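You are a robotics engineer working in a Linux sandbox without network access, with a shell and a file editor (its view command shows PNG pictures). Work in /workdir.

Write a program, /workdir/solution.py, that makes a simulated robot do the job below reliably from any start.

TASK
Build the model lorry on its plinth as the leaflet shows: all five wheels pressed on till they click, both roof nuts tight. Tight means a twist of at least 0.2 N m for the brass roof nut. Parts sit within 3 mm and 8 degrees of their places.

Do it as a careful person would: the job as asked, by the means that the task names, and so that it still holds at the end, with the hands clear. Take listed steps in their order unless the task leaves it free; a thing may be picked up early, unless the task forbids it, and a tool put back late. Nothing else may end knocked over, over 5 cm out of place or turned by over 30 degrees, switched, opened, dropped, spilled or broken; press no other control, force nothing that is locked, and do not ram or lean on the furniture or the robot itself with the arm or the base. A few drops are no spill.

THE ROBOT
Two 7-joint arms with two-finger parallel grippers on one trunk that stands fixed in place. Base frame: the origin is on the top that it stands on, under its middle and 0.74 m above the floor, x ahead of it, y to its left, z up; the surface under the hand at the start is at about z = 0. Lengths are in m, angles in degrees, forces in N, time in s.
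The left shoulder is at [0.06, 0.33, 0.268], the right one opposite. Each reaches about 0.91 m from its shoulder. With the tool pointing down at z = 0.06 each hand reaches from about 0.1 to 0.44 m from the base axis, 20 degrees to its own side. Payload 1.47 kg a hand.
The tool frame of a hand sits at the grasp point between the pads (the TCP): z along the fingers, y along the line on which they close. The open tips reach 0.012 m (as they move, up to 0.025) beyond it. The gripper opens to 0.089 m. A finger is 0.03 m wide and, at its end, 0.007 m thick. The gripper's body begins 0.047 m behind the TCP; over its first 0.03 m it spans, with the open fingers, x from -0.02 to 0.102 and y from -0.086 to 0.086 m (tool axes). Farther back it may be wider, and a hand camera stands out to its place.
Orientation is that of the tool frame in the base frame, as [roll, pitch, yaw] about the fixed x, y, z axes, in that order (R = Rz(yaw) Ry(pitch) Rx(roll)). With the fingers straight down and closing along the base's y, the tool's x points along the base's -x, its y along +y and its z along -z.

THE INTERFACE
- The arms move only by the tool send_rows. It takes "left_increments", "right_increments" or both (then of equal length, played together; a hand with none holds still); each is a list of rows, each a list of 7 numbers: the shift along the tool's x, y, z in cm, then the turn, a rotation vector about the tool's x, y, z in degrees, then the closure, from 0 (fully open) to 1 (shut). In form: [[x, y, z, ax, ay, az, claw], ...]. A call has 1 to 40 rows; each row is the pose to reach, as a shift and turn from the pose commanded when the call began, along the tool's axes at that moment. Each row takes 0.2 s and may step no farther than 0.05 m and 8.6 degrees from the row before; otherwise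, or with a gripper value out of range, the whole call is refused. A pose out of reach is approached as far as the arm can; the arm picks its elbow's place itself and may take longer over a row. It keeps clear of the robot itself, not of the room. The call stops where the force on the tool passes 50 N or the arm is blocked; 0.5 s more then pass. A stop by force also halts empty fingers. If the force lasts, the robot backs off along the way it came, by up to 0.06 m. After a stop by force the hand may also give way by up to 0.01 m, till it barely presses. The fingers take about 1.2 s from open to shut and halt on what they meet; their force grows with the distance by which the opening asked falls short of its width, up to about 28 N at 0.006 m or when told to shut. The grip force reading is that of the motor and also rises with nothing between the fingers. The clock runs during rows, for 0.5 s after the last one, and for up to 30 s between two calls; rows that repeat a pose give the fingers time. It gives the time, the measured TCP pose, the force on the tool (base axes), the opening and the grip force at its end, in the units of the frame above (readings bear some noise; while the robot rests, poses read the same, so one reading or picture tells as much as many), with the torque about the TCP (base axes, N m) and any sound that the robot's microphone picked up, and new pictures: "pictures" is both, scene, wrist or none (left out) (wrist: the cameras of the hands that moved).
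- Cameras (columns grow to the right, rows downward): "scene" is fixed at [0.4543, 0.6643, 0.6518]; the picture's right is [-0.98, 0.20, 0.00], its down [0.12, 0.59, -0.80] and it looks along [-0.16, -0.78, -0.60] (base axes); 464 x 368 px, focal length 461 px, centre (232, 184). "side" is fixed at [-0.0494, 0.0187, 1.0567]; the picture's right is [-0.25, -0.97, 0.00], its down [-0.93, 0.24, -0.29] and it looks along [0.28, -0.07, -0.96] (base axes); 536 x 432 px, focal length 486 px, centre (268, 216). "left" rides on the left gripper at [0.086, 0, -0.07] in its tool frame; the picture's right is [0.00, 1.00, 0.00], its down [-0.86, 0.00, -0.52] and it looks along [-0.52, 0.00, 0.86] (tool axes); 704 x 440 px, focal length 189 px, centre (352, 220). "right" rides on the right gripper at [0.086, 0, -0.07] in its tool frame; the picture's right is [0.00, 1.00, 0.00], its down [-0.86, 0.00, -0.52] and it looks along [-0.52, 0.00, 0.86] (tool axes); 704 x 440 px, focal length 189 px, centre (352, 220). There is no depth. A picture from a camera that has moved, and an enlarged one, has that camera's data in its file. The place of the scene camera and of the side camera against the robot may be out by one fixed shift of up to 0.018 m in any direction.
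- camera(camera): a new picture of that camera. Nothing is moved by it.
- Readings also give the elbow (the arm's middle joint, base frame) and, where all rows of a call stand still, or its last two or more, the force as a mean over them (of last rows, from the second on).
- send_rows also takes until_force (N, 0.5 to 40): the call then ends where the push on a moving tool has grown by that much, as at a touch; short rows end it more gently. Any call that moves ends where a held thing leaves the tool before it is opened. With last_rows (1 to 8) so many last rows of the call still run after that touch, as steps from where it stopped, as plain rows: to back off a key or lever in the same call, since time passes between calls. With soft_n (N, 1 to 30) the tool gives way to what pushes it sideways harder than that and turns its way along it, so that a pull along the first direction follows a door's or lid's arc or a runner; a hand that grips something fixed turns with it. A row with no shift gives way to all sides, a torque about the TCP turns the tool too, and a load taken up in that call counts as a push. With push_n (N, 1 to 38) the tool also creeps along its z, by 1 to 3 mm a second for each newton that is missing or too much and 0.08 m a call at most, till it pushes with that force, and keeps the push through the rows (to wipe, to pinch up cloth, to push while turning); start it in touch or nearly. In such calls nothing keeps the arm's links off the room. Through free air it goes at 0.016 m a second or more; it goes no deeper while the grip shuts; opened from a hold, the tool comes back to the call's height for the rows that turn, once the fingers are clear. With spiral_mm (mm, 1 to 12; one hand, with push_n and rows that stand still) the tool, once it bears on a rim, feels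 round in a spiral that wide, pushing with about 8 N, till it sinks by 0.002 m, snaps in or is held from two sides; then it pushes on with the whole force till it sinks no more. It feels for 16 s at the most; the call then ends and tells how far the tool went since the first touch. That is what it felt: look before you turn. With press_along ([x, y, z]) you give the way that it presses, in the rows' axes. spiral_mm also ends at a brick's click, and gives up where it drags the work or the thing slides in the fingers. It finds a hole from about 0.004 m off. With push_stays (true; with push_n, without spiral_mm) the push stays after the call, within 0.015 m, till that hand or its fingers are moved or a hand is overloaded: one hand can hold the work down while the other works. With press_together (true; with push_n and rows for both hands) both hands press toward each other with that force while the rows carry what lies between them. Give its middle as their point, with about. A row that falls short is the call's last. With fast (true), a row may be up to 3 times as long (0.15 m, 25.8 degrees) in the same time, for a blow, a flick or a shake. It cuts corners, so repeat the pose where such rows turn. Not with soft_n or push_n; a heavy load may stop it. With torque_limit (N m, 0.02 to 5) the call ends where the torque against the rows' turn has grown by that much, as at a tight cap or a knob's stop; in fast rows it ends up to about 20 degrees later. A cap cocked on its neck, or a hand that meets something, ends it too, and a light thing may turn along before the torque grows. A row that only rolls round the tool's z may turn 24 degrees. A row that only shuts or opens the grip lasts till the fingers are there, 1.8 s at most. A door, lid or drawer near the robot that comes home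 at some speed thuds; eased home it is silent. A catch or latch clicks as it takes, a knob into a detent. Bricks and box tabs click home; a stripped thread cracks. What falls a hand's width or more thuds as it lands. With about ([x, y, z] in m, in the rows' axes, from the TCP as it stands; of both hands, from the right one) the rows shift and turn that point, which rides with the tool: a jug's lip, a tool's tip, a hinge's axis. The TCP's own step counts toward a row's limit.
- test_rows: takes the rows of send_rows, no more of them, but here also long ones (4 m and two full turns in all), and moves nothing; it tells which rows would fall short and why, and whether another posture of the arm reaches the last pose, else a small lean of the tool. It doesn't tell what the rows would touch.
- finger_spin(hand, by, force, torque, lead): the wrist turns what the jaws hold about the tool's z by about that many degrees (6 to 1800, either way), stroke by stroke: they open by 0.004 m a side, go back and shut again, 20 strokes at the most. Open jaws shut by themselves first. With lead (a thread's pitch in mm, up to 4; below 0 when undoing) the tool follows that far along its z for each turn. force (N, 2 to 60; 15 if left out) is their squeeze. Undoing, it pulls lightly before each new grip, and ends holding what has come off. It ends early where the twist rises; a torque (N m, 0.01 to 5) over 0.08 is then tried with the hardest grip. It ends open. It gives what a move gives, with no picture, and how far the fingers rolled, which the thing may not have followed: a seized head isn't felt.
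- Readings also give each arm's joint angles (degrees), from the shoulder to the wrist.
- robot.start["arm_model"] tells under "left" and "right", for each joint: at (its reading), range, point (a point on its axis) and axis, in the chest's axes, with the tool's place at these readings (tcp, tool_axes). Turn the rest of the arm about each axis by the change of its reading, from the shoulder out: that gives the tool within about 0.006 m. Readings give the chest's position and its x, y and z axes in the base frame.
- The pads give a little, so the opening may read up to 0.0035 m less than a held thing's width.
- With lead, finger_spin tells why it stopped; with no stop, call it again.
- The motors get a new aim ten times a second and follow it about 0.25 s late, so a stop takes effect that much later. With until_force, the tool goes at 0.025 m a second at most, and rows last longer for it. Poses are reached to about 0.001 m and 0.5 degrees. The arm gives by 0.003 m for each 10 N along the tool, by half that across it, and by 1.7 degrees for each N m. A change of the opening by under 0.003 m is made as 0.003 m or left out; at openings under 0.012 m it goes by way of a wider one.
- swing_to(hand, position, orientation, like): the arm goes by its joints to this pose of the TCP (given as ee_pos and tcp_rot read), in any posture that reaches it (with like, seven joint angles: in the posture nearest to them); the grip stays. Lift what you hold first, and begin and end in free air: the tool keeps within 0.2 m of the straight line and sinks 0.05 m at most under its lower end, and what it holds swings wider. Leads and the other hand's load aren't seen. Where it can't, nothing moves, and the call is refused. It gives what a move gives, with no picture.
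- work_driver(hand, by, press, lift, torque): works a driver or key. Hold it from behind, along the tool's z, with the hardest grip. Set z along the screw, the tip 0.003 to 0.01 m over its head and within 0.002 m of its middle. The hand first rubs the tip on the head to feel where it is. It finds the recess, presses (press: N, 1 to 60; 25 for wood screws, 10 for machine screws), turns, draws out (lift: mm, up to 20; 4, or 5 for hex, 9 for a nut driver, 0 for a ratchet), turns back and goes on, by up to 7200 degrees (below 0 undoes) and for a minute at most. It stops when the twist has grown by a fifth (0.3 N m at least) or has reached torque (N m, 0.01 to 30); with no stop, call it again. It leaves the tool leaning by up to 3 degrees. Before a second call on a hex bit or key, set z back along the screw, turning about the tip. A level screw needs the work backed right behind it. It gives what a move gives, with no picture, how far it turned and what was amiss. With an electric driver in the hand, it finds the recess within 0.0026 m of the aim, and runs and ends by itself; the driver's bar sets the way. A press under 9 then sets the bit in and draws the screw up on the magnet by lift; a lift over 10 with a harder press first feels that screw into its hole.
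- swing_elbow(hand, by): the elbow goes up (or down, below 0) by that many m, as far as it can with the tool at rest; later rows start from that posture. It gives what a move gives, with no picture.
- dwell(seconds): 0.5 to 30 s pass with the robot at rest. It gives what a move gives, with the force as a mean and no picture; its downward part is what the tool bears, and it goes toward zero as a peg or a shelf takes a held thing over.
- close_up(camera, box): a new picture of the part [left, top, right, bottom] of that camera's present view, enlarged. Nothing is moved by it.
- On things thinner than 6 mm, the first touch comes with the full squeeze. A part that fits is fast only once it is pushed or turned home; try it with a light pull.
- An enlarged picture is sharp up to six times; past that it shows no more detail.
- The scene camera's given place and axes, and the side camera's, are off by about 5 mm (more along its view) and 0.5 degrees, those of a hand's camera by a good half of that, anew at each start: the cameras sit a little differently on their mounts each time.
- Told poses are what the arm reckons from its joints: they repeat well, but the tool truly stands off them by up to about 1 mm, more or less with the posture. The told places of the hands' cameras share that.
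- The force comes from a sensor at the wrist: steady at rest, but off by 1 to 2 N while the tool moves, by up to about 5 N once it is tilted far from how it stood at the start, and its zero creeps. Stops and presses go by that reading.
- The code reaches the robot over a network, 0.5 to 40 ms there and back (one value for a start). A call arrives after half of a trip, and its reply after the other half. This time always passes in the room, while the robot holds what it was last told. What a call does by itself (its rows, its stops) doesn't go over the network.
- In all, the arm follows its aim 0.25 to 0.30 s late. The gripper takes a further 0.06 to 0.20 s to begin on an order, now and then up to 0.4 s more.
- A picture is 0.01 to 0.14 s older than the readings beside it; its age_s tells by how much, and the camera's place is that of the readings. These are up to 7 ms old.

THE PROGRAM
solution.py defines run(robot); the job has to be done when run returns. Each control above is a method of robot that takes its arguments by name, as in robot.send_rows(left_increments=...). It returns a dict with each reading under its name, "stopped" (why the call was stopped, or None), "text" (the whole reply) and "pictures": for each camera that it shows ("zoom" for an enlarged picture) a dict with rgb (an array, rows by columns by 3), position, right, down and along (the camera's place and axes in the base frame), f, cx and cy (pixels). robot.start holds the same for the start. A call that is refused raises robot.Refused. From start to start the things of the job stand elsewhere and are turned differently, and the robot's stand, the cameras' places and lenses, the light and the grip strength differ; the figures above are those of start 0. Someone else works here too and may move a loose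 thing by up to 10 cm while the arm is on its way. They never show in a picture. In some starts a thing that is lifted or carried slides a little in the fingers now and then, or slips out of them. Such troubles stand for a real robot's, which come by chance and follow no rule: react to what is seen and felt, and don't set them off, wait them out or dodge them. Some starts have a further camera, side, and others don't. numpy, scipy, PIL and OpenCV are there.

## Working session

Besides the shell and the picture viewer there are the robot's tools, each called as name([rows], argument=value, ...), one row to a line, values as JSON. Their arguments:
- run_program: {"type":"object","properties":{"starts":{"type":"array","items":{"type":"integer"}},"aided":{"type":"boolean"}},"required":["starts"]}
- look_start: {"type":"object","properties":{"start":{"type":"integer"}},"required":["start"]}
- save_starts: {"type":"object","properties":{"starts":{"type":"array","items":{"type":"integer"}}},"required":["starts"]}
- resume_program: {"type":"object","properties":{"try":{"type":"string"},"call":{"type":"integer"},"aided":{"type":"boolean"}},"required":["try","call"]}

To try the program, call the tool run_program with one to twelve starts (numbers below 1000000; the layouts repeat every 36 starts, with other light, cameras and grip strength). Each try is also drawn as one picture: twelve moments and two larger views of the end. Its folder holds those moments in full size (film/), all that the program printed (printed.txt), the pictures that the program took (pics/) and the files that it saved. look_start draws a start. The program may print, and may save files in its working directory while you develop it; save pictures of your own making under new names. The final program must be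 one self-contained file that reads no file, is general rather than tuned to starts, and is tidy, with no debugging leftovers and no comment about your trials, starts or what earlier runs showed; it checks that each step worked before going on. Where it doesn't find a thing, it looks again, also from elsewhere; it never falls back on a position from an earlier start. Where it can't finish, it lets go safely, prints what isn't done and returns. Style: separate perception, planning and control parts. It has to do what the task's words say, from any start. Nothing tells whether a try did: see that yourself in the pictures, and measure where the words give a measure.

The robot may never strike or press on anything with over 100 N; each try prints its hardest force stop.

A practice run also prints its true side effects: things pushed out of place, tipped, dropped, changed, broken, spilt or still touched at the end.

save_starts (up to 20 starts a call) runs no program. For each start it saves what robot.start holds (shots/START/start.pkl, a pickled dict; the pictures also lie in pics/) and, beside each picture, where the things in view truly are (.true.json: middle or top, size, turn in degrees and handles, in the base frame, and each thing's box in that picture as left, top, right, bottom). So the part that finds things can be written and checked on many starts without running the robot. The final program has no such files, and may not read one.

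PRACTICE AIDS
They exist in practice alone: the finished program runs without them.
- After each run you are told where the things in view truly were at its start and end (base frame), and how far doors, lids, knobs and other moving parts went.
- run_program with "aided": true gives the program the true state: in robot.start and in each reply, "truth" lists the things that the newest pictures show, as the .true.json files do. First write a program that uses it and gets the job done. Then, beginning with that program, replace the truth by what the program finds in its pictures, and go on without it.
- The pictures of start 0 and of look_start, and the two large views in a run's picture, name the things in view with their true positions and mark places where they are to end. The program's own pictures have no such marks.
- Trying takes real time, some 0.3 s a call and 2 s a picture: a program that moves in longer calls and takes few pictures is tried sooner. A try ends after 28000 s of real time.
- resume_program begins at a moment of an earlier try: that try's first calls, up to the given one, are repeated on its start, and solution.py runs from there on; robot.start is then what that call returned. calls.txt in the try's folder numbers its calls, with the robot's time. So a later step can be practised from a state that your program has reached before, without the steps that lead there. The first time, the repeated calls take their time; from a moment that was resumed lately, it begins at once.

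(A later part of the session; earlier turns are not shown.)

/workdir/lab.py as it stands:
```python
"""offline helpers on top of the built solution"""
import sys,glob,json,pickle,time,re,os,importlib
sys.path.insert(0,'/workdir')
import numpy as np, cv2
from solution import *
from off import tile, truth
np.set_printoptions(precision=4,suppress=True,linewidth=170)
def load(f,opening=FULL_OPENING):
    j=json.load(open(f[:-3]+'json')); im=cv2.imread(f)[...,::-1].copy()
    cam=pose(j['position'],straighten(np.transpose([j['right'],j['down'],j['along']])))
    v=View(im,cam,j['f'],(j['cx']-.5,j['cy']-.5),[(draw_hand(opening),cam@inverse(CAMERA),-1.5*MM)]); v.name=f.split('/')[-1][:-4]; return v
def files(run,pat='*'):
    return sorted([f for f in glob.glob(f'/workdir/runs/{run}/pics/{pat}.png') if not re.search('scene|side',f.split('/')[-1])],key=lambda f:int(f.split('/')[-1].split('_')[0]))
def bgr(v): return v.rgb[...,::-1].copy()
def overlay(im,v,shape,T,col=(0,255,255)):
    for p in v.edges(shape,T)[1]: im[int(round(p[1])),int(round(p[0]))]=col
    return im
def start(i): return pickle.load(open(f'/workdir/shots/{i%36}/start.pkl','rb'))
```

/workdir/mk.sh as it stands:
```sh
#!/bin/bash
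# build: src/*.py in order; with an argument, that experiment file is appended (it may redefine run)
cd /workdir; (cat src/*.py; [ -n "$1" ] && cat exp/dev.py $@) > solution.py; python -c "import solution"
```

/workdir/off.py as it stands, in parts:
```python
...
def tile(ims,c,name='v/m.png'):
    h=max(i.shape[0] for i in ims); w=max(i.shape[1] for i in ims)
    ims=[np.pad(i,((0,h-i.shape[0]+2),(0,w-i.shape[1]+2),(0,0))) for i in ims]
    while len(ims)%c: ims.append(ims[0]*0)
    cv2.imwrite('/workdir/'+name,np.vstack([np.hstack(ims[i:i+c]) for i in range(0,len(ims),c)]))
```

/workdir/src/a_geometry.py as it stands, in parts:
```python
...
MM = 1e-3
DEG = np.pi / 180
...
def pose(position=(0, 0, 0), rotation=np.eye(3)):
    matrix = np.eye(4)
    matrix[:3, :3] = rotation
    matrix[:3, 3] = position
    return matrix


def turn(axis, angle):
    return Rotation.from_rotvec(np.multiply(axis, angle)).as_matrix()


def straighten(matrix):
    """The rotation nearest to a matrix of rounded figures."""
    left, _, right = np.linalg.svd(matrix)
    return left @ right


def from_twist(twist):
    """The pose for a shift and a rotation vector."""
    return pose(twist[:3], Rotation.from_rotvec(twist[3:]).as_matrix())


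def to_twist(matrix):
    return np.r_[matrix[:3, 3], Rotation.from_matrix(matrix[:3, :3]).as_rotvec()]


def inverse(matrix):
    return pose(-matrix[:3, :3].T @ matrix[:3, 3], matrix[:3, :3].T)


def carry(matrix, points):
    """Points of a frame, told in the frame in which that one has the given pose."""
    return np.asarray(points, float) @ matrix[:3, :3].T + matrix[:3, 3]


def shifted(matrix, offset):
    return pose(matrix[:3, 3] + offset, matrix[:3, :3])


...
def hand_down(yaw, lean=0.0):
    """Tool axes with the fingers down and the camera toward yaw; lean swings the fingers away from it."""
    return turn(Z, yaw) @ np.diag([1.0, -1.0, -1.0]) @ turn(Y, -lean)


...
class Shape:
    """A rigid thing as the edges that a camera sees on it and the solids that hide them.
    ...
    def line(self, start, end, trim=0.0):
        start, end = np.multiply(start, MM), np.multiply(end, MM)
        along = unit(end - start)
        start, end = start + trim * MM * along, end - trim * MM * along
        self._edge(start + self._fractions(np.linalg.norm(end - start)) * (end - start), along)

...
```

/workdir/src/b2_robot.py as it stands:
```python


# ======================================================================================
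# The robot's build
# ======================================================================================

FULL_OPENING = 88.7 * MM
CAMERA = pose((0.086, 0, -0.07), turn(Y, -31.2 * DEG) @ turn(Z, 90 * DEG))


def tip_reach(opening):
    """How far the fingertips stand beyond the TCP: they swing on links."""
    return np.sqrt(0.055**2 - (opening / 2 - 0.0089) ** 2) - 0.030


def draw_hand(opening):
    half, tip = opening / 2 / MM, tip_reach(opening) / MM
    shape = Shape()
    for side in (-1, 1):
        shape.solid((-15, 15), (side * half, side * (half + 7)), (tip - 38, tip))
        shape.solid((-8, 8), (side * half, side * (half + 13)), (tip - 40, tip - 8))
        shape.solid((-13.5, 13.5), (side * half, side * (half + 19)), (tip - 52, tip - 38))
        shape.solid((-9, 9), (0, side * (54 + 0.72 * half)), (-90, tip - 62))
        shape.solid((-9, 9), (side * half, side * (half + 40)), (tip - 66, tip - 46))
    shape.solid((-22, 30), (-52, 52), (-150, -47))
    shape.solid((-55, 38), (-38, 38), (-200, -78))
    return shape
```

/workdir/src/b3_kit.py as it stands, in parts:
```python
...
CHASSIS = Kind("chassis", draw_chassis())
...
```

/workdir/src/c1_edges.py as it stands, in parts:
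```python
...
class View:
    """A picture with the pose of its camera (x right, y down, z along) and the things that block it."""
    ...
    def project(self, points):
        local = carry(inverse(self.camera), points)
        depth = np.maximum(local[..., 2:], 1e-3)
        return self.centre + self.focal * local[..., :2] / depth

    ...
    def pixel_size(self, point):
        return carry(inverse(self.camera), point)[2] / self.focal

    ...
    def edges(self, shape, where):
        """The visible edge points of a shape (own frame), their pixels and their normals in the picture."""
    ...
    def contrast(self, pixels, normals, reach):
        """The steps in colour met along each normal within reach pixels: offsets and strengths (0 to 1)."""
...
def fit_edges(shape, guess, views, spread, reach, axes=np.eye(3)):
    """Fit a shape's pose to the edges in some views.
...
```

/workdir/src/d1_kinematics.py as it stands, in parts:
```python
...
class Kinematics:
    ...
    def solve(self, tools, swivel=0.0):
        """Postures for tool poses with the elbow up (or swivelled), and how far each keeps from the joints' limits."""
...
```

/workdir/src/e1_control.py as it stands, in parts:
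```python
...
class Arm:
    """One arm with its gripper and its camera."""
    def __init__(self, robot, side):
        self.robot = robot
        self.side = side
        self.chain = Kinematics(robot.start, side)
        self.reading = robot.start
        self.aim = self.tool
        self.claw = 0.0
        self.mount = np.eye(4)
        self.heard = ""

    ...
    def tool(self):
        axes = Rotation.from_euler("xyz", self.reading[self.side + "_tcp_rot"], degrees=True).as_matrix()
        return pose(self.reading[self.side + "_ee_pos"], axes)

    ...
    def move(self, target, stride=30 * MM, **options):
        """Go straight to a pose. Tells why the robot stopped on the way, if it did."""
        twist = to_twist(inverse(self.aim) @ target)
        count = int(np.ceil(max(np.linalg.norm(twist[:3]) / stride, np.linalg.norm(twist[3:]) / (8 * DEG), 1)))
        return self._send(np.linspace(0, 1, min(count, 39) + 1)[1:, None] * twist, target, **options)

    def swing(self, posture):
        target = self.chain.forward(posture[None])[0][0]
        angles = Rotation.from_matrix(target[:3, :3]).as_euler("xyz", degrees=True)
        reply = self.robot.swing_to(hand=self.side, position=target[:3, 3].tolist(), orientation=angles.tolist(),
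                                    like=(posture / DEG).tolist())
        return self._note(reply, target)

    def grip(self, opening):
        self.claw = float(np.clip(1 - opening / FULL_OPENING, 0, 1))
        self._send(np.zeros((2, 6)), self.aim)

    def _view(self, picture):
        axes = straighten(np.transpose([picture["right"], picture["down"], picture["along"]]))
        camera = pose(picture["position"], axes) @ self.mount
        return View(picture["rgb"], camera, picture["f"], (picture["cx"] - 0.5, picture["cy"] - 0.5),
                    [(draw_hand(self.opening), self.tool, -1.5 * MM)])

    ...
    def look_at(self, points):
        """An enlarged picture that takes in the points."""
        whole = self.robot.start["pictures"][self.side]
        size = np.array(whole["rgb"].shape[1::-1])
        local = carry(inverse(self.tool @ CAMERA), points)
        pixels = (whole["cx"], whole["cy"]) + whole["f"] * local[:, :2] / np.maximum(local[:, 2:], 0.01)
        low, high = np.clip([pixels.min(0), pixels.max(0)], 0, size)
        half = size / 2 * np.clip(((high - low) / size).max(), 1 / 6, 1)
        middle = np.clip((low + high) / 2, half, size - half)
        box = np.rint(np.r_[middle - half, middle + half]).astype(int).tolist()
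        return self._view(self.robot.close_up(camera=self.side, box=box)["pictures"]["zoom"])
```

run_program(starts=[0])

```text
start 0: the program ran to its end; ended at 41 s after 34 calls; force stops 0; side effects: none; picture: runs/013_start0/film.png
truly, at the start (base frame, m): lorry chassis middle [0.337, -0.117, 0.067], turned -72.0 degrees; small clockwork unit middle [0.314, 0.139, 0.019], turned -55.0 degrees; teal bonnet middle [0.391, 0.124, 0.016], turned 150.0 degrees; brass radiator middle [0.444, 0.222, 0.021], turned 47.0 degrees; red cab seat middle [0.261, 0.249, 0.02], turned 74.0 degrees; cream cab roof middle [0.573, -0.429, 0.005], turned 75.0 degrees; wooden load bed middle [0.443, -0.483, 0.025], turned -22.0 degrees; teal sideboard middle [0.284, -0.322, 0.024], turned -97.0 degrees; teal sideboard middle [0.32, -0.326, 0.024], turned -97.0 degrees; cream tailboard middle [0.356, -0.331, 0.024], turned -97.0 degrees; lorry wheel middle [0.136, 0.125, 0.026], turned -95.0 degrees; lorry wheel middle [0.13, 0.049, 0.026], turned -95.0 degrees; lorry wheel middle [0.182, 0.121, 0.026], turned -95.0 degrees; lorry wheel middle [0.175, 0.045, 0.026], turned -95.0 degrees; steering wheel middle [0.151, -0.14, 0.005], turned 17.0 degrees; brass roof nut middle [0.274, -0.514, 0.007], turned -177.0 degrees
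truly, at the end (base frame, m): lorry chassis middle [0.337, -0.117, 0.067], turned -72.0 degrees; small clockwork unit middle [0.314, 0.139, 0.019], turned -55.0 degrees; teal bonnet middle [0.391, 0.124, 0.016], turned 150.0 degrees; brass radiator middle [0.444, 0.222, 0.021], turned 47.0 degrees; red cab seat middle [0.261, 0.249, 0.02], turned 74.0 degrees; cream cab roof middle [0.573, -0.429, 0.005], turned 75.0 degrees; wooden load bed middle [0.443, -0.483, 0.025], turned -22.0 degrees; teal sideboard middle [0.284, -0.322, 0.024], turned -97.0 degrees; teal sideboard middle [0.32, -0.326, 0.024], turned -97.0 degrees; cream tailboard middle [0.356, -0.331, 0.024], turned -97.0 degrees; lorry wheel middle [0.136, 0.125, 0.026], turned -95.0 degrees; lorry wheel middle [0.13, 0.049, 0.026], turned -95.0 degrees; lorry wheel middle [0.182, 0.121, 0.026], turned -95.0 degrees; lorry wheel middle [0.175, 0.045, 0.026], turned -95.0 degrees; steering wheel middle [0.151, -0.14, 0.005], turned 17.0 degrees; brass roof nut middle [0.274, -0.514, 0.007], turned -177.0 degrees
0.0887
0.0599
0.04
0.02
```

```bash
cd /workdir && python - <<'EOF'
from lab import *
F=files('013_start0','*zoom'); tile([ (255*(bgr(load(f))/255)**0.55).astype(np.uint8) for f in F[:4]],2)
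EOF
```

```text
(no output)
```

View /workdir/v/m.png

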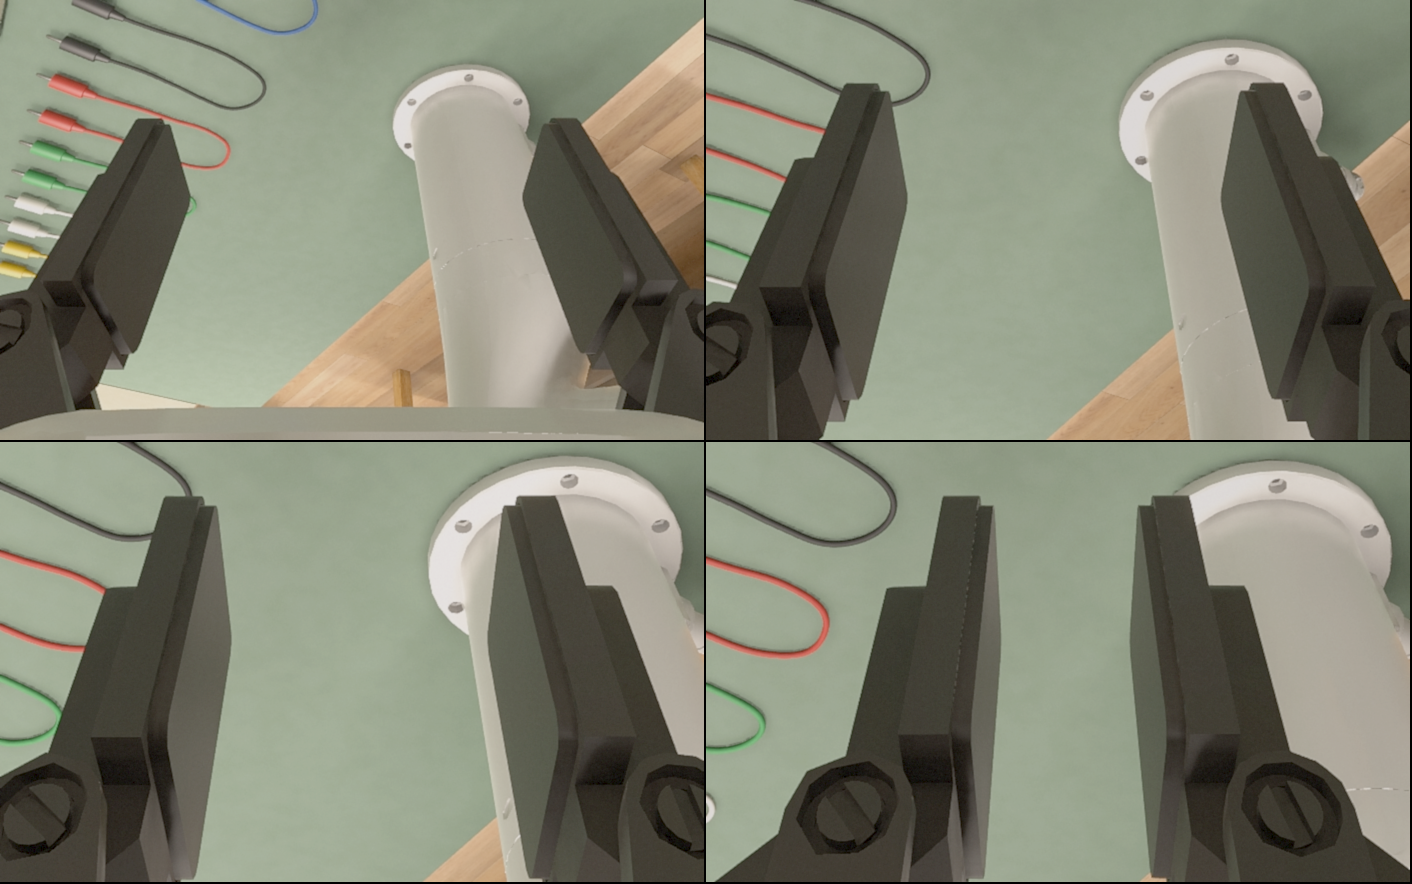

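```bash
cd /workdir && cat > exp/m6.py <<'EOF'
from lab import *
F=files('013_start0','*zoom'); V=[load(f) for f in F[4:]]; sh=CHASSIS.shape
C0=pose([0.337,-0.117,0.056],turn(Z,-72.4*DEG)); X0=from_twist(np.array([-1.18e-3,-3.34e-3,0.66e-3,-2.57e-3,0.74e-3,0.85e-3]))
obs=[]
for v in V:
    cam=v.camera.copy(); v.camera=cam@X0; T=C0
    for r in (3,1.2): f=fit_edges(sh,T,[v],np.array([3e-3]*3+[.02]*3),r*MM); T=f.pose
    P,px,_=v.edges(sh,T); k=(P[:,2]>-1e-3)&(P[:,2]<1e-3); obs.append((v,cam,P[k][::5],px[k][::5])); print(to_twist(inverse(C0)@T)*1000,f.support)
def res(x,zfix):
    out=[]
    for v,cam,P,px in obs:
        v.camera=cam@from_twist(x[:6]); C=C0@from_twist(np.r_[x[6:9],x[10:12],x[9]]); out.append(((v.project(carry(C,P))-px)*v.pixel_size(C[:3,3])*1000).ravel()/np.sqrt(len(P)))
    return np.r_[np.concatenate(out),x[8]*zfix,x[10:12]*zfix]
for zfix in (1e-3,1e4):
    s=least_squares(res,np.zeros(12),args=(zfix,),x_scale=1e-3); print(s.x*1000,np.sqrt(2*s.cost/len(obs)))
    print('tcp-region shift',(carry(CAMERA@from_twist(s.x[:6])@inverse(CAMERA),[0,0,.01])-[0,0,.01])*1000)
pickle.dump(from_twist(s.x[:6]),open('exp/X0.pkl','wb'))
EOF
python -m exp.m6; sed -n 1,40p exp/dims.py
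```

```text
[-0.9201  0.8659  0.066   3.4655 -1.6001 -0.7316] 0.7425138139723086
[-1.2753  1.0112  0.2998  2.2804  1.4251 -0.7064] 0.7682268321141433
[-1.0328  1.0716  0.2191 -0.0502  1.5359 -0.9257] 0.7864657869847702
[-1.0048  1.107   0.0389 -2.6753  1.8185 -0.9331] 0.7341914677719448
[-0.8101  0.4013  0.1356 -0.4032  0.128  -1.1192] 0.8352861390151956
[-1.0723  0.9066  0.255  -0.0475  2.8764 -0.3185] 0.7105120446147924
[-0.9659  0.9139  0.1693  2.1914 -1.3511  0.2641] 0.7364627866320629
[-1.3086  0.7549  0.2237  1.8482  2.9717 -1.5404] 0.750293093442056
[-1.1034 -3.5106  0.4862 -4.0437 -0.503   2.7921 -1.0007  0.9357  0.3354 -3.3366  0.0484  0.852 ] 0.20524900535752963
tcp-region shift [ 2.4283 -1.2505  1.8861]
[-1.0559 -3.8208  0.6862 -4.7122 -0.6841  2.6329 -1.0163  0.911   0.0008 -3.2428  0.      0.0001] 0.21528753619653804
tcp-region shift [ 2.5369 -1.2184  2.1602]
import sys; sys.path.insert(0,'/workdir')
from off import *
import pickle
exec(open('/workdir/src/a_geometry.py').read()); exec(open('/workdir/src/c1_edges.py').read())
def V(p,T): return View(p.im[...,::-1],T,p.f,p.c)
def fitdims(build,par,views,T0=None,dof=(),reach=(6,4,3,2.5,2.5),free=None):
    names=[k for k in par if free is None or k in free]; x=np.array([par[k] for k in names],float); x0=x.copy()
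    T=np.eye(4) if T0 is None else T0
    mk=lambda x:build(**{**par,**dict(zip(names,x))})
    for w in reach:
        sh=mk(x); shs=[mk(x+1e-4*e) for e in np.eye(len(x))]; O=[];S=[];J=[]
        for v in views:
            eye=carry(inverse(T),v.camera[:3,3]); P,_=sh.outline(eye)
            pts,px,n=v.edges(sh,T)
            if not len(pts): continue
            d={tuple(p):i for i,p in enumerate(P)}; idx=[d[tuple(p)] for p in pts]
            o,s=v.contrast(px,n,int(w)+1); j=[]
            for s2 in shs:
                Q=s2.outline(eye)[0]
                j.append(((v.project(carry(T,Q[idx]))-px)*n).sum(1)/1e-4 if len(Q)==len(P) else np.zeros(len(px)))
            for k in dof: j.append(((v.project(carry(T@from_twist(np.eye(6)[k]*1e-6),pts))-px)*n).sum(1)/1e-3)
            O.append(o);S.append(s);J.append(np.array(j).T)
        O,S,J=map(np.concatenate,(O,S,J)); st=np.zeros(J.shape[1]); ix=np.arange(len(J))
        for sg in np.geomspace(w*.6,max(.8,w*.25),8):
            vo=S*np.exp(-.5*((O-(J@st)[:,None])/sg)**2); b=vo.argmax(1); W=vo[ix,b]
            A=(J.T*W)@J+np.eye(len(st))*0.5; st=np.linalg.solve(A,(J.T*W)@O[ix,b])
        x=x+st[:len(x)]; t=np.zeros(6); t[list(dof)]=st[len(x):]/1000; T=T@from_twist(t)
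    print('  '.join(f'{k}={v:.2f}({s:.2f})' for k,v,s in zip(names,x,np.sqrt(np.diag(np.linalg.inv(A))))),'support',W.mean().round(2),T[:3,3],np.degrees(heading(T)).round(2))
    return mk(x),T
def draw(v,sh,T,s=1.0,crop=True):
    im=(255*(v.rgb[...,::-1]/255.)**.7).astype(np.uint8); _,px,_=v.edges(sh,T)
    im=cv2.resize(im,None,fx=s,fy=s,interpolation=cv2.INTER_CUBIC); px=(px+.5)*s-.5
    for p in px: cv2.circle(im,tuple(np.round(p*16).astype(int)),12,(0,255,0) ,-1,cv2.LINE_AA,4)
    if crop and len(px):
        lo=np.maximum(px.min(0)-20,0).astype(int); hi=(px.max(0)+20).astype(int); im=im[lo[1]:hi[1],lo[0]:hi[0]]
    return im
```

```bash
cd /workdir && cat > exp/m7.py <<'EOF'
from lab import *
F=files('013_start0','*zoom'); W=[0.0887,0.0599,0.04,0.02]; V=[load(f) for f in F[:4]]; X0=pickle.load(open('exp/X0.pkl','rb'))
par=dict(a=14.3,d=0.6,b=15.,t=7.,c=8.,u=13.,e=8.,k=0.,k2=0.)
def fingers(w,a,d,b,t,c,u,e,k,k2):
    h,tip=w/2/MM+k,tip_reach(w)/MM+k2*(w-0.05)/0.04; s=Shape(0.5)
    for y in (-1,1):
        s.line((-10,y*h,tip-d),(10,y*h,tip-d)); s.line((-a,y*h,tip-4),(-a,y*h,tip-28))
        s.line((b,y*(h+t),tip-1.5),(b,y*(h+t),tip-11)); s.line((b,y*(h+3),tip),(b,y*(h+6),tip))
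        s.line((c,y*(h+u),tip-e-2),(c,y*(h+u),tip-e-14)); s.line((c,y*(h+10),tip-e),(c,y*(h+12.2),tip-e))
    return s
for v in V: v.camera=CAMERA@X0; v.blockers=[]
names=list(par); x=np.r_[[par[k] for k in names],np.zeros(6)]
def pts(x,w):
    s=fingers(w,*x[:-6]); return carry(from_twist(x[-6:]/1000),s.points)
for reach in (12,8,5,3,3):
    D=[]
    for v,w in zip(V,W):
        s=fingers(w,*x[:-6]); T=from_twist(x[-6:]/1000); P,px,n=v.edges(s,T); idx=[np.flatnonzero((s.points==p).all(1))[0] for p in P]
        o,st=v.contrast(px,n,reach); b=(st*np.exp(-.5*(o/reach)**2)).argmax(1); i=np.arange(len(b)); D.append((v,w,idx,px+n*o[i,b][:,None],n,st[i,b]))
    def res(y):
        r=[((v.project(pts(y,w)[idx])-q)*n).sum(1)*st for v,w,idx,q,n,st in D]
        return np.r_[np.concatenate(r),y[-6:-3]*10,y[-3:]*0.01]
    s=least_squares(res,x,loss='cauchy',f_scale=max(.4,reach/8),diff_step=None,x_scale=1); x=s.x
print(dict(zip(names,x.round(2).tolist())),x[-6:],np.median(np.abs(s.fun)))
ims=[]
for v,w in zip(V,W): ims.append(overlay((255*(bgr(v)/255)**.55).astype(np.uint8),v,fingers(w,*x[:-6]),from_twist(x[-6:]/1000)))
tile(ims[:2],2)
for v,w in zip(V,W):
    T=np.eye(4)
    v.camera=CAMERA
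    for r in (6,2,1): f=fit_edges(fingers(w,*x[:-6]),T,[v],np.array([5e-3]*3+[.02]*3),r*MM); T=f.pose
    print(w,to_twist(CAMERA@X0@inverse(CAMERA)@T)*1000,round(f.support,2))
EOF
python -m exp.m7
```

```text
Traceback (most recent call last):
  File "/workdir/exp/m7.py", line 23, in <module>
    s=least_squares(res,x,loss='cauchy',f_scale=max(.4,reach/8),diff_step=None,x_scale=1); x=s.x
  File "/workdir/exp/m7.py", line 21, in res
    r=[((v.project(pts(y,w)[idx])-q)*n).sum(1)*st for v,w,idx,q,n,st in D]
                   ~~~~~~~~^^^^^
IndexError: index 280 is out of bounds for axis 0 with size 280
```

View /workdir/v/m.png

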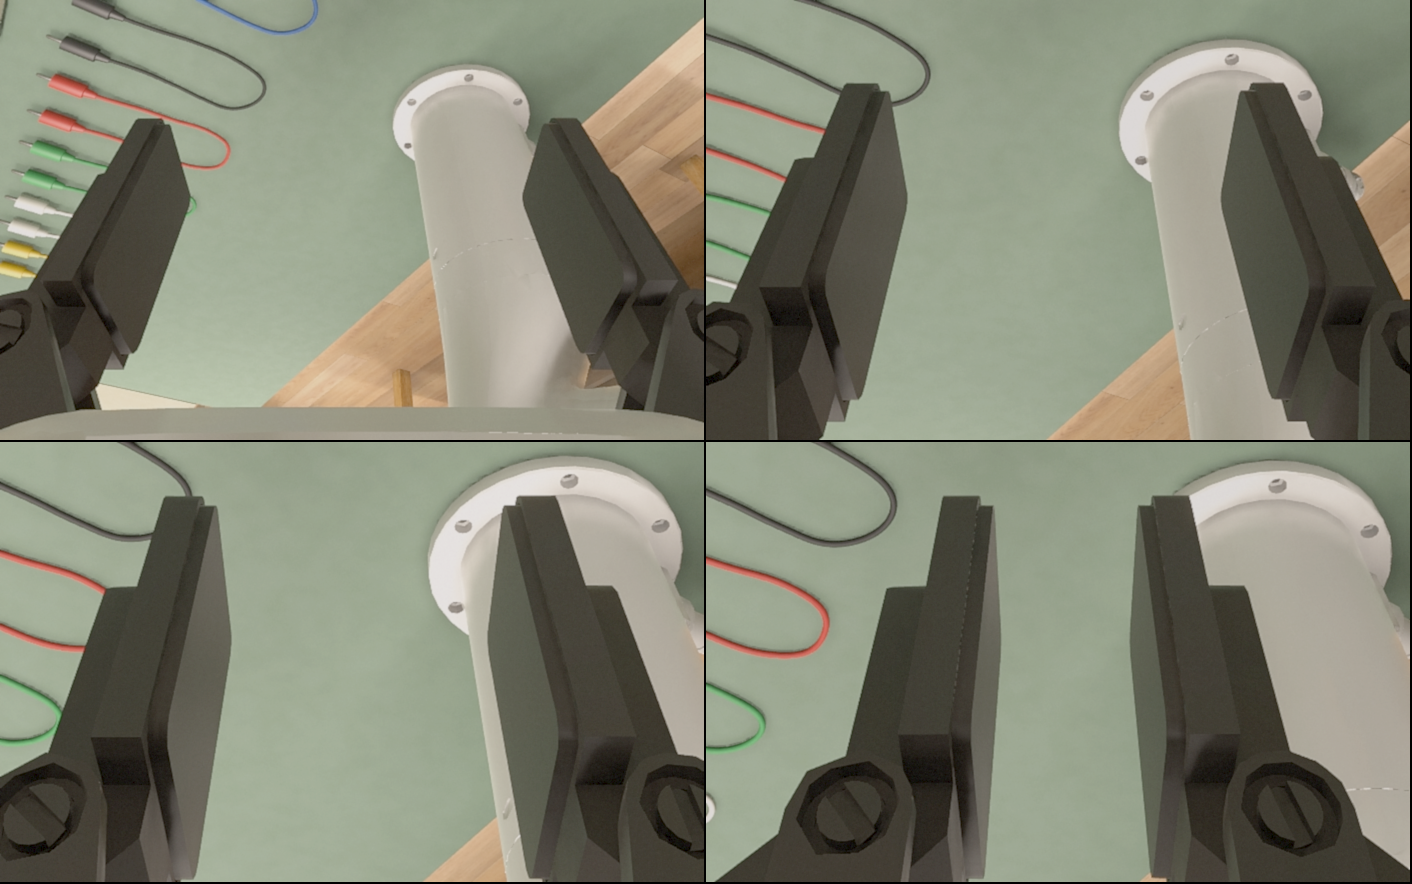

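```bash
cd /workdir && python - <<'EOF'
from lab import *
L=[]
for i in range(36):
    s=start(i)
    for h in ('left','right'):
        p=s['pictures'][h]; T=pose(s[h+'_ee_pos'],Rotation.from_euler('xyz',s[h+'_tcp_rot'],degrees=True).as_matrix())
        L.append(to_twist(inverse(T@CAMERA)@pose(p['position'],straighten(np.transpose([p['right'],p['down'],p['along']]))))*1000)
print(np.mean(L,0),np.std(L,0))
EOF
sed -i 's/s=Shape(0.5)/s=Shape(0.4937)/' exp/m7.py; python -m exp.m7
```

```text
[-0.0582 -0.375   0.0559  0.9306 -0.2838 -0.1325] [0.7088 0.6335 0.6571 0.9434 1.0465 0.8789]
{'a': 14.26, 'd': -1.06, 'b': 15.98, 't': 6.92, 'c': 7.8, 'u': 13.91, 'e': 4.86, 'k': -0.02, 'k2': -0.08} [ 0.     -0.0809 -2.4194 -0.2637 -9.3966  1.1837] 0.08320503734080537
0.0887 [  0.0308  -0.1074  -2.4571  -0.7078 -10.3999   0.1647] 0.93
0.0599 [-0.059  -0.0707 -2.3662 -0.025  -4.8616  1.5545] 0.94
0.04 [-0.0814 -0.0764 -2.3912 -0.2346 -3.6925  1.5027] 0.93
0.02 [  0.0505  -0.0917  -2.4829  -0.6463 -11.4669   1.2431] 0.93
```

View /workdir/v/m.png

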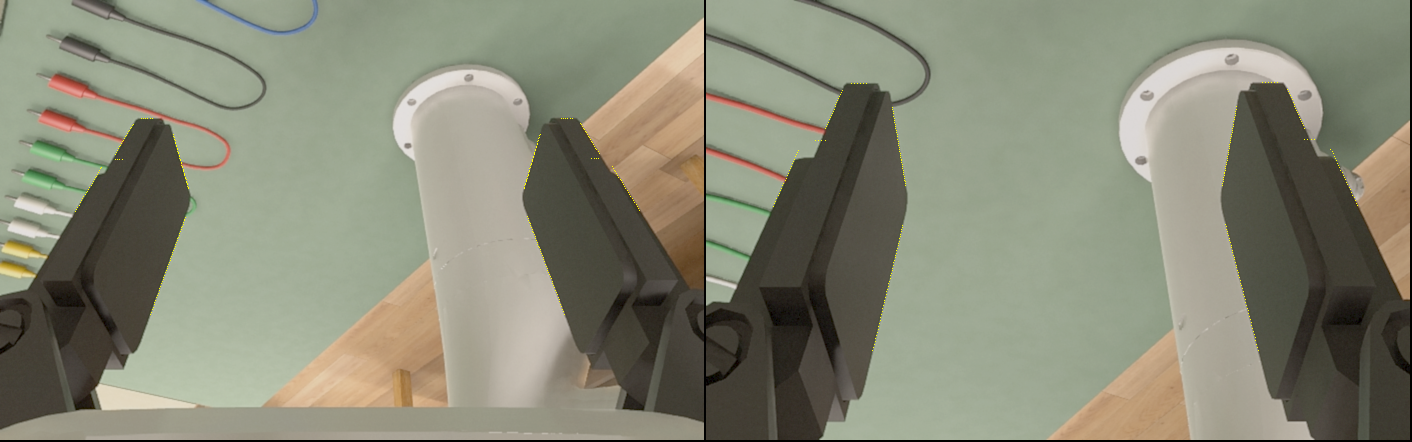

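```bash
cd /workdir && python - <<'EOF'
from lab import *
def chk(f,p,r):
    T=pose(p,Rotation.from_euler('xyz',r,degrees=True).as_matrix()); print(f.split('/')[-1],to_twist(inverse(T@CAMERA)@load(f).camera)*1000)
chk('shots/0/pics/'+[f for f in os.listdir('shots/0/pics') if f.endswith('left.png')][0],[0.4588, -0.0609, 0.2558],[-180,0,-180])
F=files('009_start0','*zoom'); print([f.split('/')[-1] for f in F])
chk(F[-5],[0.2646, -0.0526, 0.1433],[-179.9, 0.1, -162.6])
chk(F[-4],[0.2894, -0.0451, 0.0717],[165.3, -0.2, 106.2])
chk(F[-3],[0.2912, -0.0448, 0.0732],[165.5, -0.1, 106.2])
chk(F[-1],[0.2803, -0.0476, 0.1408],[164.7, 0.0, 106.2])
EOF
```

```text
000_left.png [ 0.8     0.2072 -0.3421  0.8476  0.4139  0.2295]
['040_zoom.png', '045_zoom.png', '046_zoom.png', '055_zoom.png', '059_zoom.png', '063_zoom.png', '064_zoom.png']
046_zoom.png [ 0.4829  0.6339  0.0915 -0.0273  0.2239  0.8798]
055_zoom.png [ 0.8467 -0.83   -0.591   0.656   0.6302  1.6792]
059_zoom.png [ 0.617  -0.8368 -0.5351  0.8174  0.1566  0.1098]
064_zoom.png [ 0.8533 -0.7206 -0.5041  2.4428  0.1032  0.5481]
```

```bash
cd /workdir
python - <<'EOF'
s=open('src/e1_control.py').read()
s=s.replace("self.mount = np.eye(4)","self.mount = CAMERA")
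s=s.replace('''        axes = straighten(np.transpose([picture["right"], picture["down"], picture["along"]]))
        camera = pose(picture["position"], axes) @ self.mount
        return View(picture["rgb"], camera, picture["f"], (picture["cx"] - 0.5, picture["cy"] - 0.5),
''','''        return View(picture["rgb"], self.tool @ self.mount, picture["f"], (picture["cx"] - 0.5, picture["cy"] - 0.5),
''')
s=s.replace("inverse(self.tool @ CAMERA)","inverse(self.tool @ self.mount)")
open('src/e1_control.py','w').write(s)
s=open('src/b2_robot.py').read()
s=s.replace("-31.2 * DEG","-31.15 * DEG")
open('src/b2_robot.py','w').write(s)
EOF
cat > exp/dev.py <<'EOF'


import pickle, time
np.set_printoptions(precision=4, suppress=True, linewidth=170)
VIEWS = []
_view0 = Arm._view
def _logged(self, picture):
    v = _view0(self, picture)
    VIEWS.append(dict(clock=self.reading['clock'], side=self.side, tool=self.tool, opening=self.opening, mount=self.mount,
                      f=v.focal, centre=v.centre, sum=int(picture['rgb'][::7, ::7].sum()), posture=self.posture))
    pickle.dump(VIEWS, open('views.pkl', 'wb'))
    return v
Arm._view = _logged
EOF
cat >> lab.py <<'EOF'
def views(run):
    L=pickle.load(open(glob.glob(f'/workdir/runs/{run}/**/views.pkl',recursive=True)[0],'rb')); ims={}
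    for f in files(run):
        im=cv2.imread(f)[...,::-1].copy(); ims[int(im[::7,::7].sum())]=(f,im)
    out=[]
    for d in L:
        if d['sum'] not in ims: continue
        f,im=ims[d['sum']]; v=View(im,d['tool']@d['mount'],d['f'],d['centre'],[(draw_hand(d['opening']),d['tool'],-1.5*MM)]); v.name=f.split('/')[-1][:-4]; v.d=d; out.append(v)
    return out
EOF
cat > exp/s3.py <<'EOF'
def run(robot):
    arms={s:Arm(robot,s) for s in ('left','right')}
    def to(a,T):
        q,room=a.chain.solve([T]); a.swing(q[0])
    def park(a): to(a,pose(a.chain.shoulder*[1,1,0]+[0.22,0,0.52],hand_down(np.sign(a.chain.shoulder[1])*-90*DEG)))
    park(arms['right'])
    for a,o in ((arms['left'],0),(arms['right'],100)):
        to(a,pose([0.3,a.chain.shoulder[1]*.6,0.3],hand_down((o-60)*DEG)))
        for w in (FULL_OPENING,0.05):
            a.grip(w); t=tip_reach(a.opening)
            a.look_at(carry(a.tool,[[x,y*(w/2+0.012),z] for x in(-.017,.017) for y in(-1,1) for z in(t+.003,t-.04)]+[[0.024,0,-0.052]]))
        a.grip(FULL_OPENING)
        for x,y,z,yaw,lean in ((.33,-.12,.17,0,0),(.33,-.12,.17,90,0),(.33,-.12,.17,-90,0),(.33,-.12,.17,-170,0),(.35,-.2,.15,-70,0),(.31,-.03,.17,-70,25),(.33,-.12,.17,20,25),(.33,-.12,.19,-160,-20)):
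            R=hand_down((yaw+o*.9)*DEG,lean*DEG)
            to(a,pose([x,y,z+.05],R)); a.move(pose([x,y,z],R))
            a.look_at(np.array([[.337+i*.07,-.117+j*.09,.056] for i in(-1,1) for j in(-1,1)]))
        C=pose([0.337,-0.117,0.056],turn(Z,-72.4*DEG)); a.grip(0.02)
        T=C@pose([0.06,0,tip_reach(0.02)],hand_down(0)); to(a,shifted(T,0.08*Z)); a.move(shifted(T,0.004*Z)); a.look_at(carry(C,[[0.03,-.03,0],[.11,.03,0]]))
        f0=a.force
        for d in (2,1,0,-1,-2,-3):
            a.move(shifted(T,d*MM*Z)); print(a.side,d,round((a.tool[2,3]-T[2,3])*1000,2),a.force-f0)
        a.move(shifted(T,0.12*Z)); a.grip(FULL_OPENING); park(a)
EOF
./mk.sh exp/s3.py
```

```text
(no output)
```

run_program(starts=[36])

```text
start 36: the program ran to its end; ended at 111 s after 87 calls; force stops 0; side effects: none; picture: runs/014_start36/film.png
truly, at the start (base frame, m): lorry chassis middle [0.337, -0.117, 0.067], turned -73.0 degrees; small clockwork unit middle [0.314, 0.139, 0.019], turned -55.0 degrees; teal bonnet middle [0.391, 0.124, 0.016], turned 150.0 degrees; brass radiator middle [0.444, 0.222, 0.021], turned 47.0 degrees; red cab seat middle [0.261, 0.249, 0.02], turned 74.0 degrees; cream cab roof middle [0.573, -0.429, 0.005], turned 75.0 degrees; wooden load bed middle [0.443, -0.484, 0.025], turned -22.0 degrees; teal sideboard middle [0.284, -0.322, 0.024], turned -97.0 degrees; teal sideboard middle [0.32, -0.326, 0.024], turned -97.0 degrees; cream tailboard middle [0.356, -0.331, 0.024], turned -97.0 degrees; lorry wheel middle [0.136, 0.125, 0.026], turned -95.0 degrees; lorry wheel middle [0.13, 0.049, 0.026], turned -95.0 degrees; lorry wheel middle [0.182, 0.121, 0.026], turned -95.0 degrees; lorry wheel middle [0.175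, 0.045, 0.026], turned -95.0 degrees; steering wheel middle [0.151, -0.14, 0.005], turned 17.0 degrees; brass roof nut middle [0.274, -0.514, 0.007], turned -177.0 degrees
truly, at the end (base frame, m): lorry chassis middle [0.337, -0.117, 0.067], turned -72.0 degrees; small clockwork unit middle [0.314, 0.139, 0.019], turned -55.0 degrees; teal bonnet middle [0.391, 0.124, 0.016], turned 150.0 degrees; brass radiator middle [0.444, 0.222, 0.021], turned 47.0 degrees; red cab seat middle [0.261, 0.249, 0.02], turned 74.0 degrees; cream cab roof middle [0.573, -0.429, 0.005], turned 75.0 degrees; wooden load bed middle [0.443, -0.484, 0.025], turned -22.0 degrees; teal sideboard middle [0.284, -0.322, 0.024], turned -97.0 degrees; teal sideboard middle [0.32, -0.326, 0.024], turned -97.0 degrees; cream tailboard middle [0.356, -0.331, 0.024], turned -97.0 degrees; lorry wheel middle [0.136, 0.125, 0.026], turned -95.0 degrees; lorry wheel middle [0.13, 0.049, 0.026], turned -95.0 degrees; lorry wheel middle [0.182, 0.121, 0.026], turned -95.0 degrees; lorry wheel middle [0.175, 0.045, 0.026], turned -95.0 degrees; steering wheel middle [0.151, -0.14, 0.005], turned 17.0 degrees; brass roof nut middle [0.274, -0.514, 0.007], turned -177.0 degrees
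left 2 1.91 [ 0.   0.  -0.4]
left 1 0.91 [-0.2  0.2 -0.5]
left 0 -0.09 [ 0.   0.2 -0.3]
left -1 -0.19 [0.  0.4 1.6]
left -2 -0.19 [-0.6  1.3  3.9]
left -3 -0.19 [-1.3  2.4  5.8]
right 2 2.41 [-0.3  0.1  0.4]
right 1 1.11 [-0.4 -0.2 -0.1]
right 0 1.01 [-0.6 -0.2  1.7]
right -1 0.81 [-1.7 -1.2  5.2]
right -2 0.71 [-2.5  0.7  6.5]
right -3 0.71 [-3.3  0.1  9.5]
```

```bash
cd /workdir && cat > exp/m8.py <<'EOF'
from lab import *
ALL=views('014_start36'); sh=CHASSIS.shape; C0=pose([0.337,-0.117,0.056],turn(Z,-72.5*DEG)); out={}
for side,tz in (('left',-0.19),('right',0.95)):
    V=[v for v in ALL if v.d['side']==side]; obs=[]
    for v in V[2:]:
        T=C0
        for r in (5,2.5,1.2): f=fit_edges(sh,T,[v],np.array([3e-3]*3+[.015]*3),r*MM); T=f.pose
        P,px,_=v.edges(sh,T); k=(P[:,2]>-1e-3)&(P[:,2]<1e-3); obs.append((v,v.camera.copy(),P[k][::5],px[k][::5]))
    def res(x):
        out=[]; o=x[10:].reshape(-1,6)
        for (v,cam,P,px),e in zip(obs,o):
            v.camera=cam@from_twist(x[:6]); C=C0@from_twist(np.r_[x[6:9],0,0,x[9]])@from_twist(e); out.append(((v.project(carry(C,P))-px)*v.pixel_size(C[:3,3])*1000).ravel()/np.sqrt(len(P))/0.02)
        return np.r_[np.concatenate(out),(o/[2e-4,2e-4,2e-4,1e-3,1e-3,1e-3]).ravel(),(x[8]+o[-1,2]-tz*MM)/3e-4]
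    s=least_squares(res,np.zeros(10+6*len(obs)),x_scale=1e-3); print(side,s.x[:10]*1000,2*s.cost,'sd',np.sqrt(np.diag(np.linalg.inv(s.jac.T@s.jac)))[:10]*1000); print(s.x[10:].reshape(-1,6).std(0)*1000,'deck z at touch',(s.x[8]+s.x[-4])*1000,tz)
    out[side]=CAMERA@from_twist(s.x[:6])
pickle.dump(out,open('exp/X36.pkl','wb'))
EOF
python -m exp.m8
cat > exp/m9.py <<'EOF'
from lab import *
ALL=views('014_start36'); M=pickle.load(open('exp/X36.pkl','rb'))
V=[v for s in M for v in [v for v in ALL if v.d['side']==s][:2]]
par=dict(a=14.3,d=1.0,b=15.,t=7.,c=8.,u=13.5,e=0.4,g=21.)
def fingers(w,a,d,b,t,c,u,e,g):
    h,tip=w/2/MM,tip_reach(w)/MM; s=Shape(0.4937)
    for y in (-1,1):
        s.line((-10,y*h,tip-d),(10,y*h,tip-d)); s.line((-a,y*h,tip-5),(-a,y*h,tip-28))
        s.line((b,y*(h+t),tip-2.5),(b,y*(h+t),tip-11)); s.line((b,y*(h+3),tip-e),(b,y*(h+6),tip-e))
        s.line((c,y*(h+u),tip-12),(c,y*(h+u),tip-22))
    s.line((g,-15,-47),(g,15,-47))
    return s
for v in V: v.camera=M[v.d['side']]; v.blockers=[]
names=list(par); x=np.r_[[par[k] for k in names],np.zeros(12)]
TT=lambda x,v: from_twist(x[-12:].reshape(2,6)[int(v.d['side']=='right')]/1000)
for reach in (14,8,5,3,3):
    D=[]
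    for v in V:
        w=v.d['opening']; s=fingers(w,*x[:-12]); P,px,n=v.edges(s,TT(x,v)); idx=[np.flatnonzero((s.points==p).all(1))[0] for p in P]
        o,st=v.contrast(px,n,reach); b=(st*np.exp(-.5*(o/reach)**2)).argmax(1); i=np.arange(len(b)); D.append((v,w,idx,px+n*o[i,b][:,None],n,st[i,b]))
    def res(y):
        r=[((v.project(carry(TT(y,v),fingers(w,*y[:-12]).points)[idx])-q)*n).sum(1)*st for v,w,idx,q,n,st in D]
        return np.r_[np.concatenate(r),(y[-12:].reshape(2,6)*[3,3,3,.6,.6,.6]).ravel()]
    s=least_squares(res,x,loss='soft_l1',f_scale=max(.3,reach/8)); x=s.x
print(dict(zip(names,x.round(2).tolist())),x[-12:].reshape(2,6),np.median(np.abs(s.fun)))
tile([overlay((255*(bgr(v)/255)**.55).astype(np.uint8),v,fingers(v.d['opening'],*x[:-12]),TT(x,v),(0,0,255)) for v in V],2)
for v in V:
    T=np.eye(4); v.camera=CAMERA
    for r in (6,2,1): f=fit_edges(fingers(v.d['opening'],*x[:-12]),T,[v],np.array([5e-3]*3+[.01]*3),r*MM); T=f.pose
    print(v.d['opening'],to_twist(M[v.d['side']]@inverse(CAMERA)@T)*1000,round(f.support,2))
EOF
python -m exp.m9
```

```text
left [ 0.511  -0.7678  0.1188 -3.6374 -2.7998 -3.7516 -0.5646  0.0895 -0.0019  2.0053] 60.05107717063429 sd [0.1501 0.1757 0.1916 0.5476 0.7154 0.8809 0.0752 0.0758 0.2294 1.0408]
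[0.2199 0.208  0.2871 0.1857 0.5113 0.7934] deck z at touch -0.07393954337407847 -0.19
right [ 1.1744  1.8286  2.8949  4.0684  7.5734 -5.6291 -0.9508 -0.2952 -2.3017  5.4098] 3625.0183047971145 sd [0.1659 0.1782 0.1972 0.52   0.8617 1.0489 0.074  0.0753 0.239  1.284 ]
[1.     1.4341 1.6281 7.0149 6.6471 1.7033] deck z at touch -1.5731671088871504 0.95
{'a': 13.88, 'd': -0.31, 'b': 16.66, 't': 6.97, 'c': 8.54, 'u': 13.96, 'e': 0.98, 'g': 24.22} [[-0.6445  0.023  -1.3199  0.9357  0.8514 -1.4218]
 [ 0.5404 -0.7181  0.0921 -3.8925 -0.132  -6.7824]] 0.08657696995210618
0.0888 [ -0.8042   0.0019  -1.2136   0.5079 -46.5061  -2.1614] 0.79
0.0499 [ -0.2972   0.0287  -1.1754   1.4426 -41.3056  -1.136 ] 0.89
0.0888 [ -4.174    0.8183   3.3327  -9.636   36.2284 -28.6035] 0.49
0.0499 [ 0.5838 -0.7445  0.0159 -4.5864 -1.5801 -7.5668] 0.94
```

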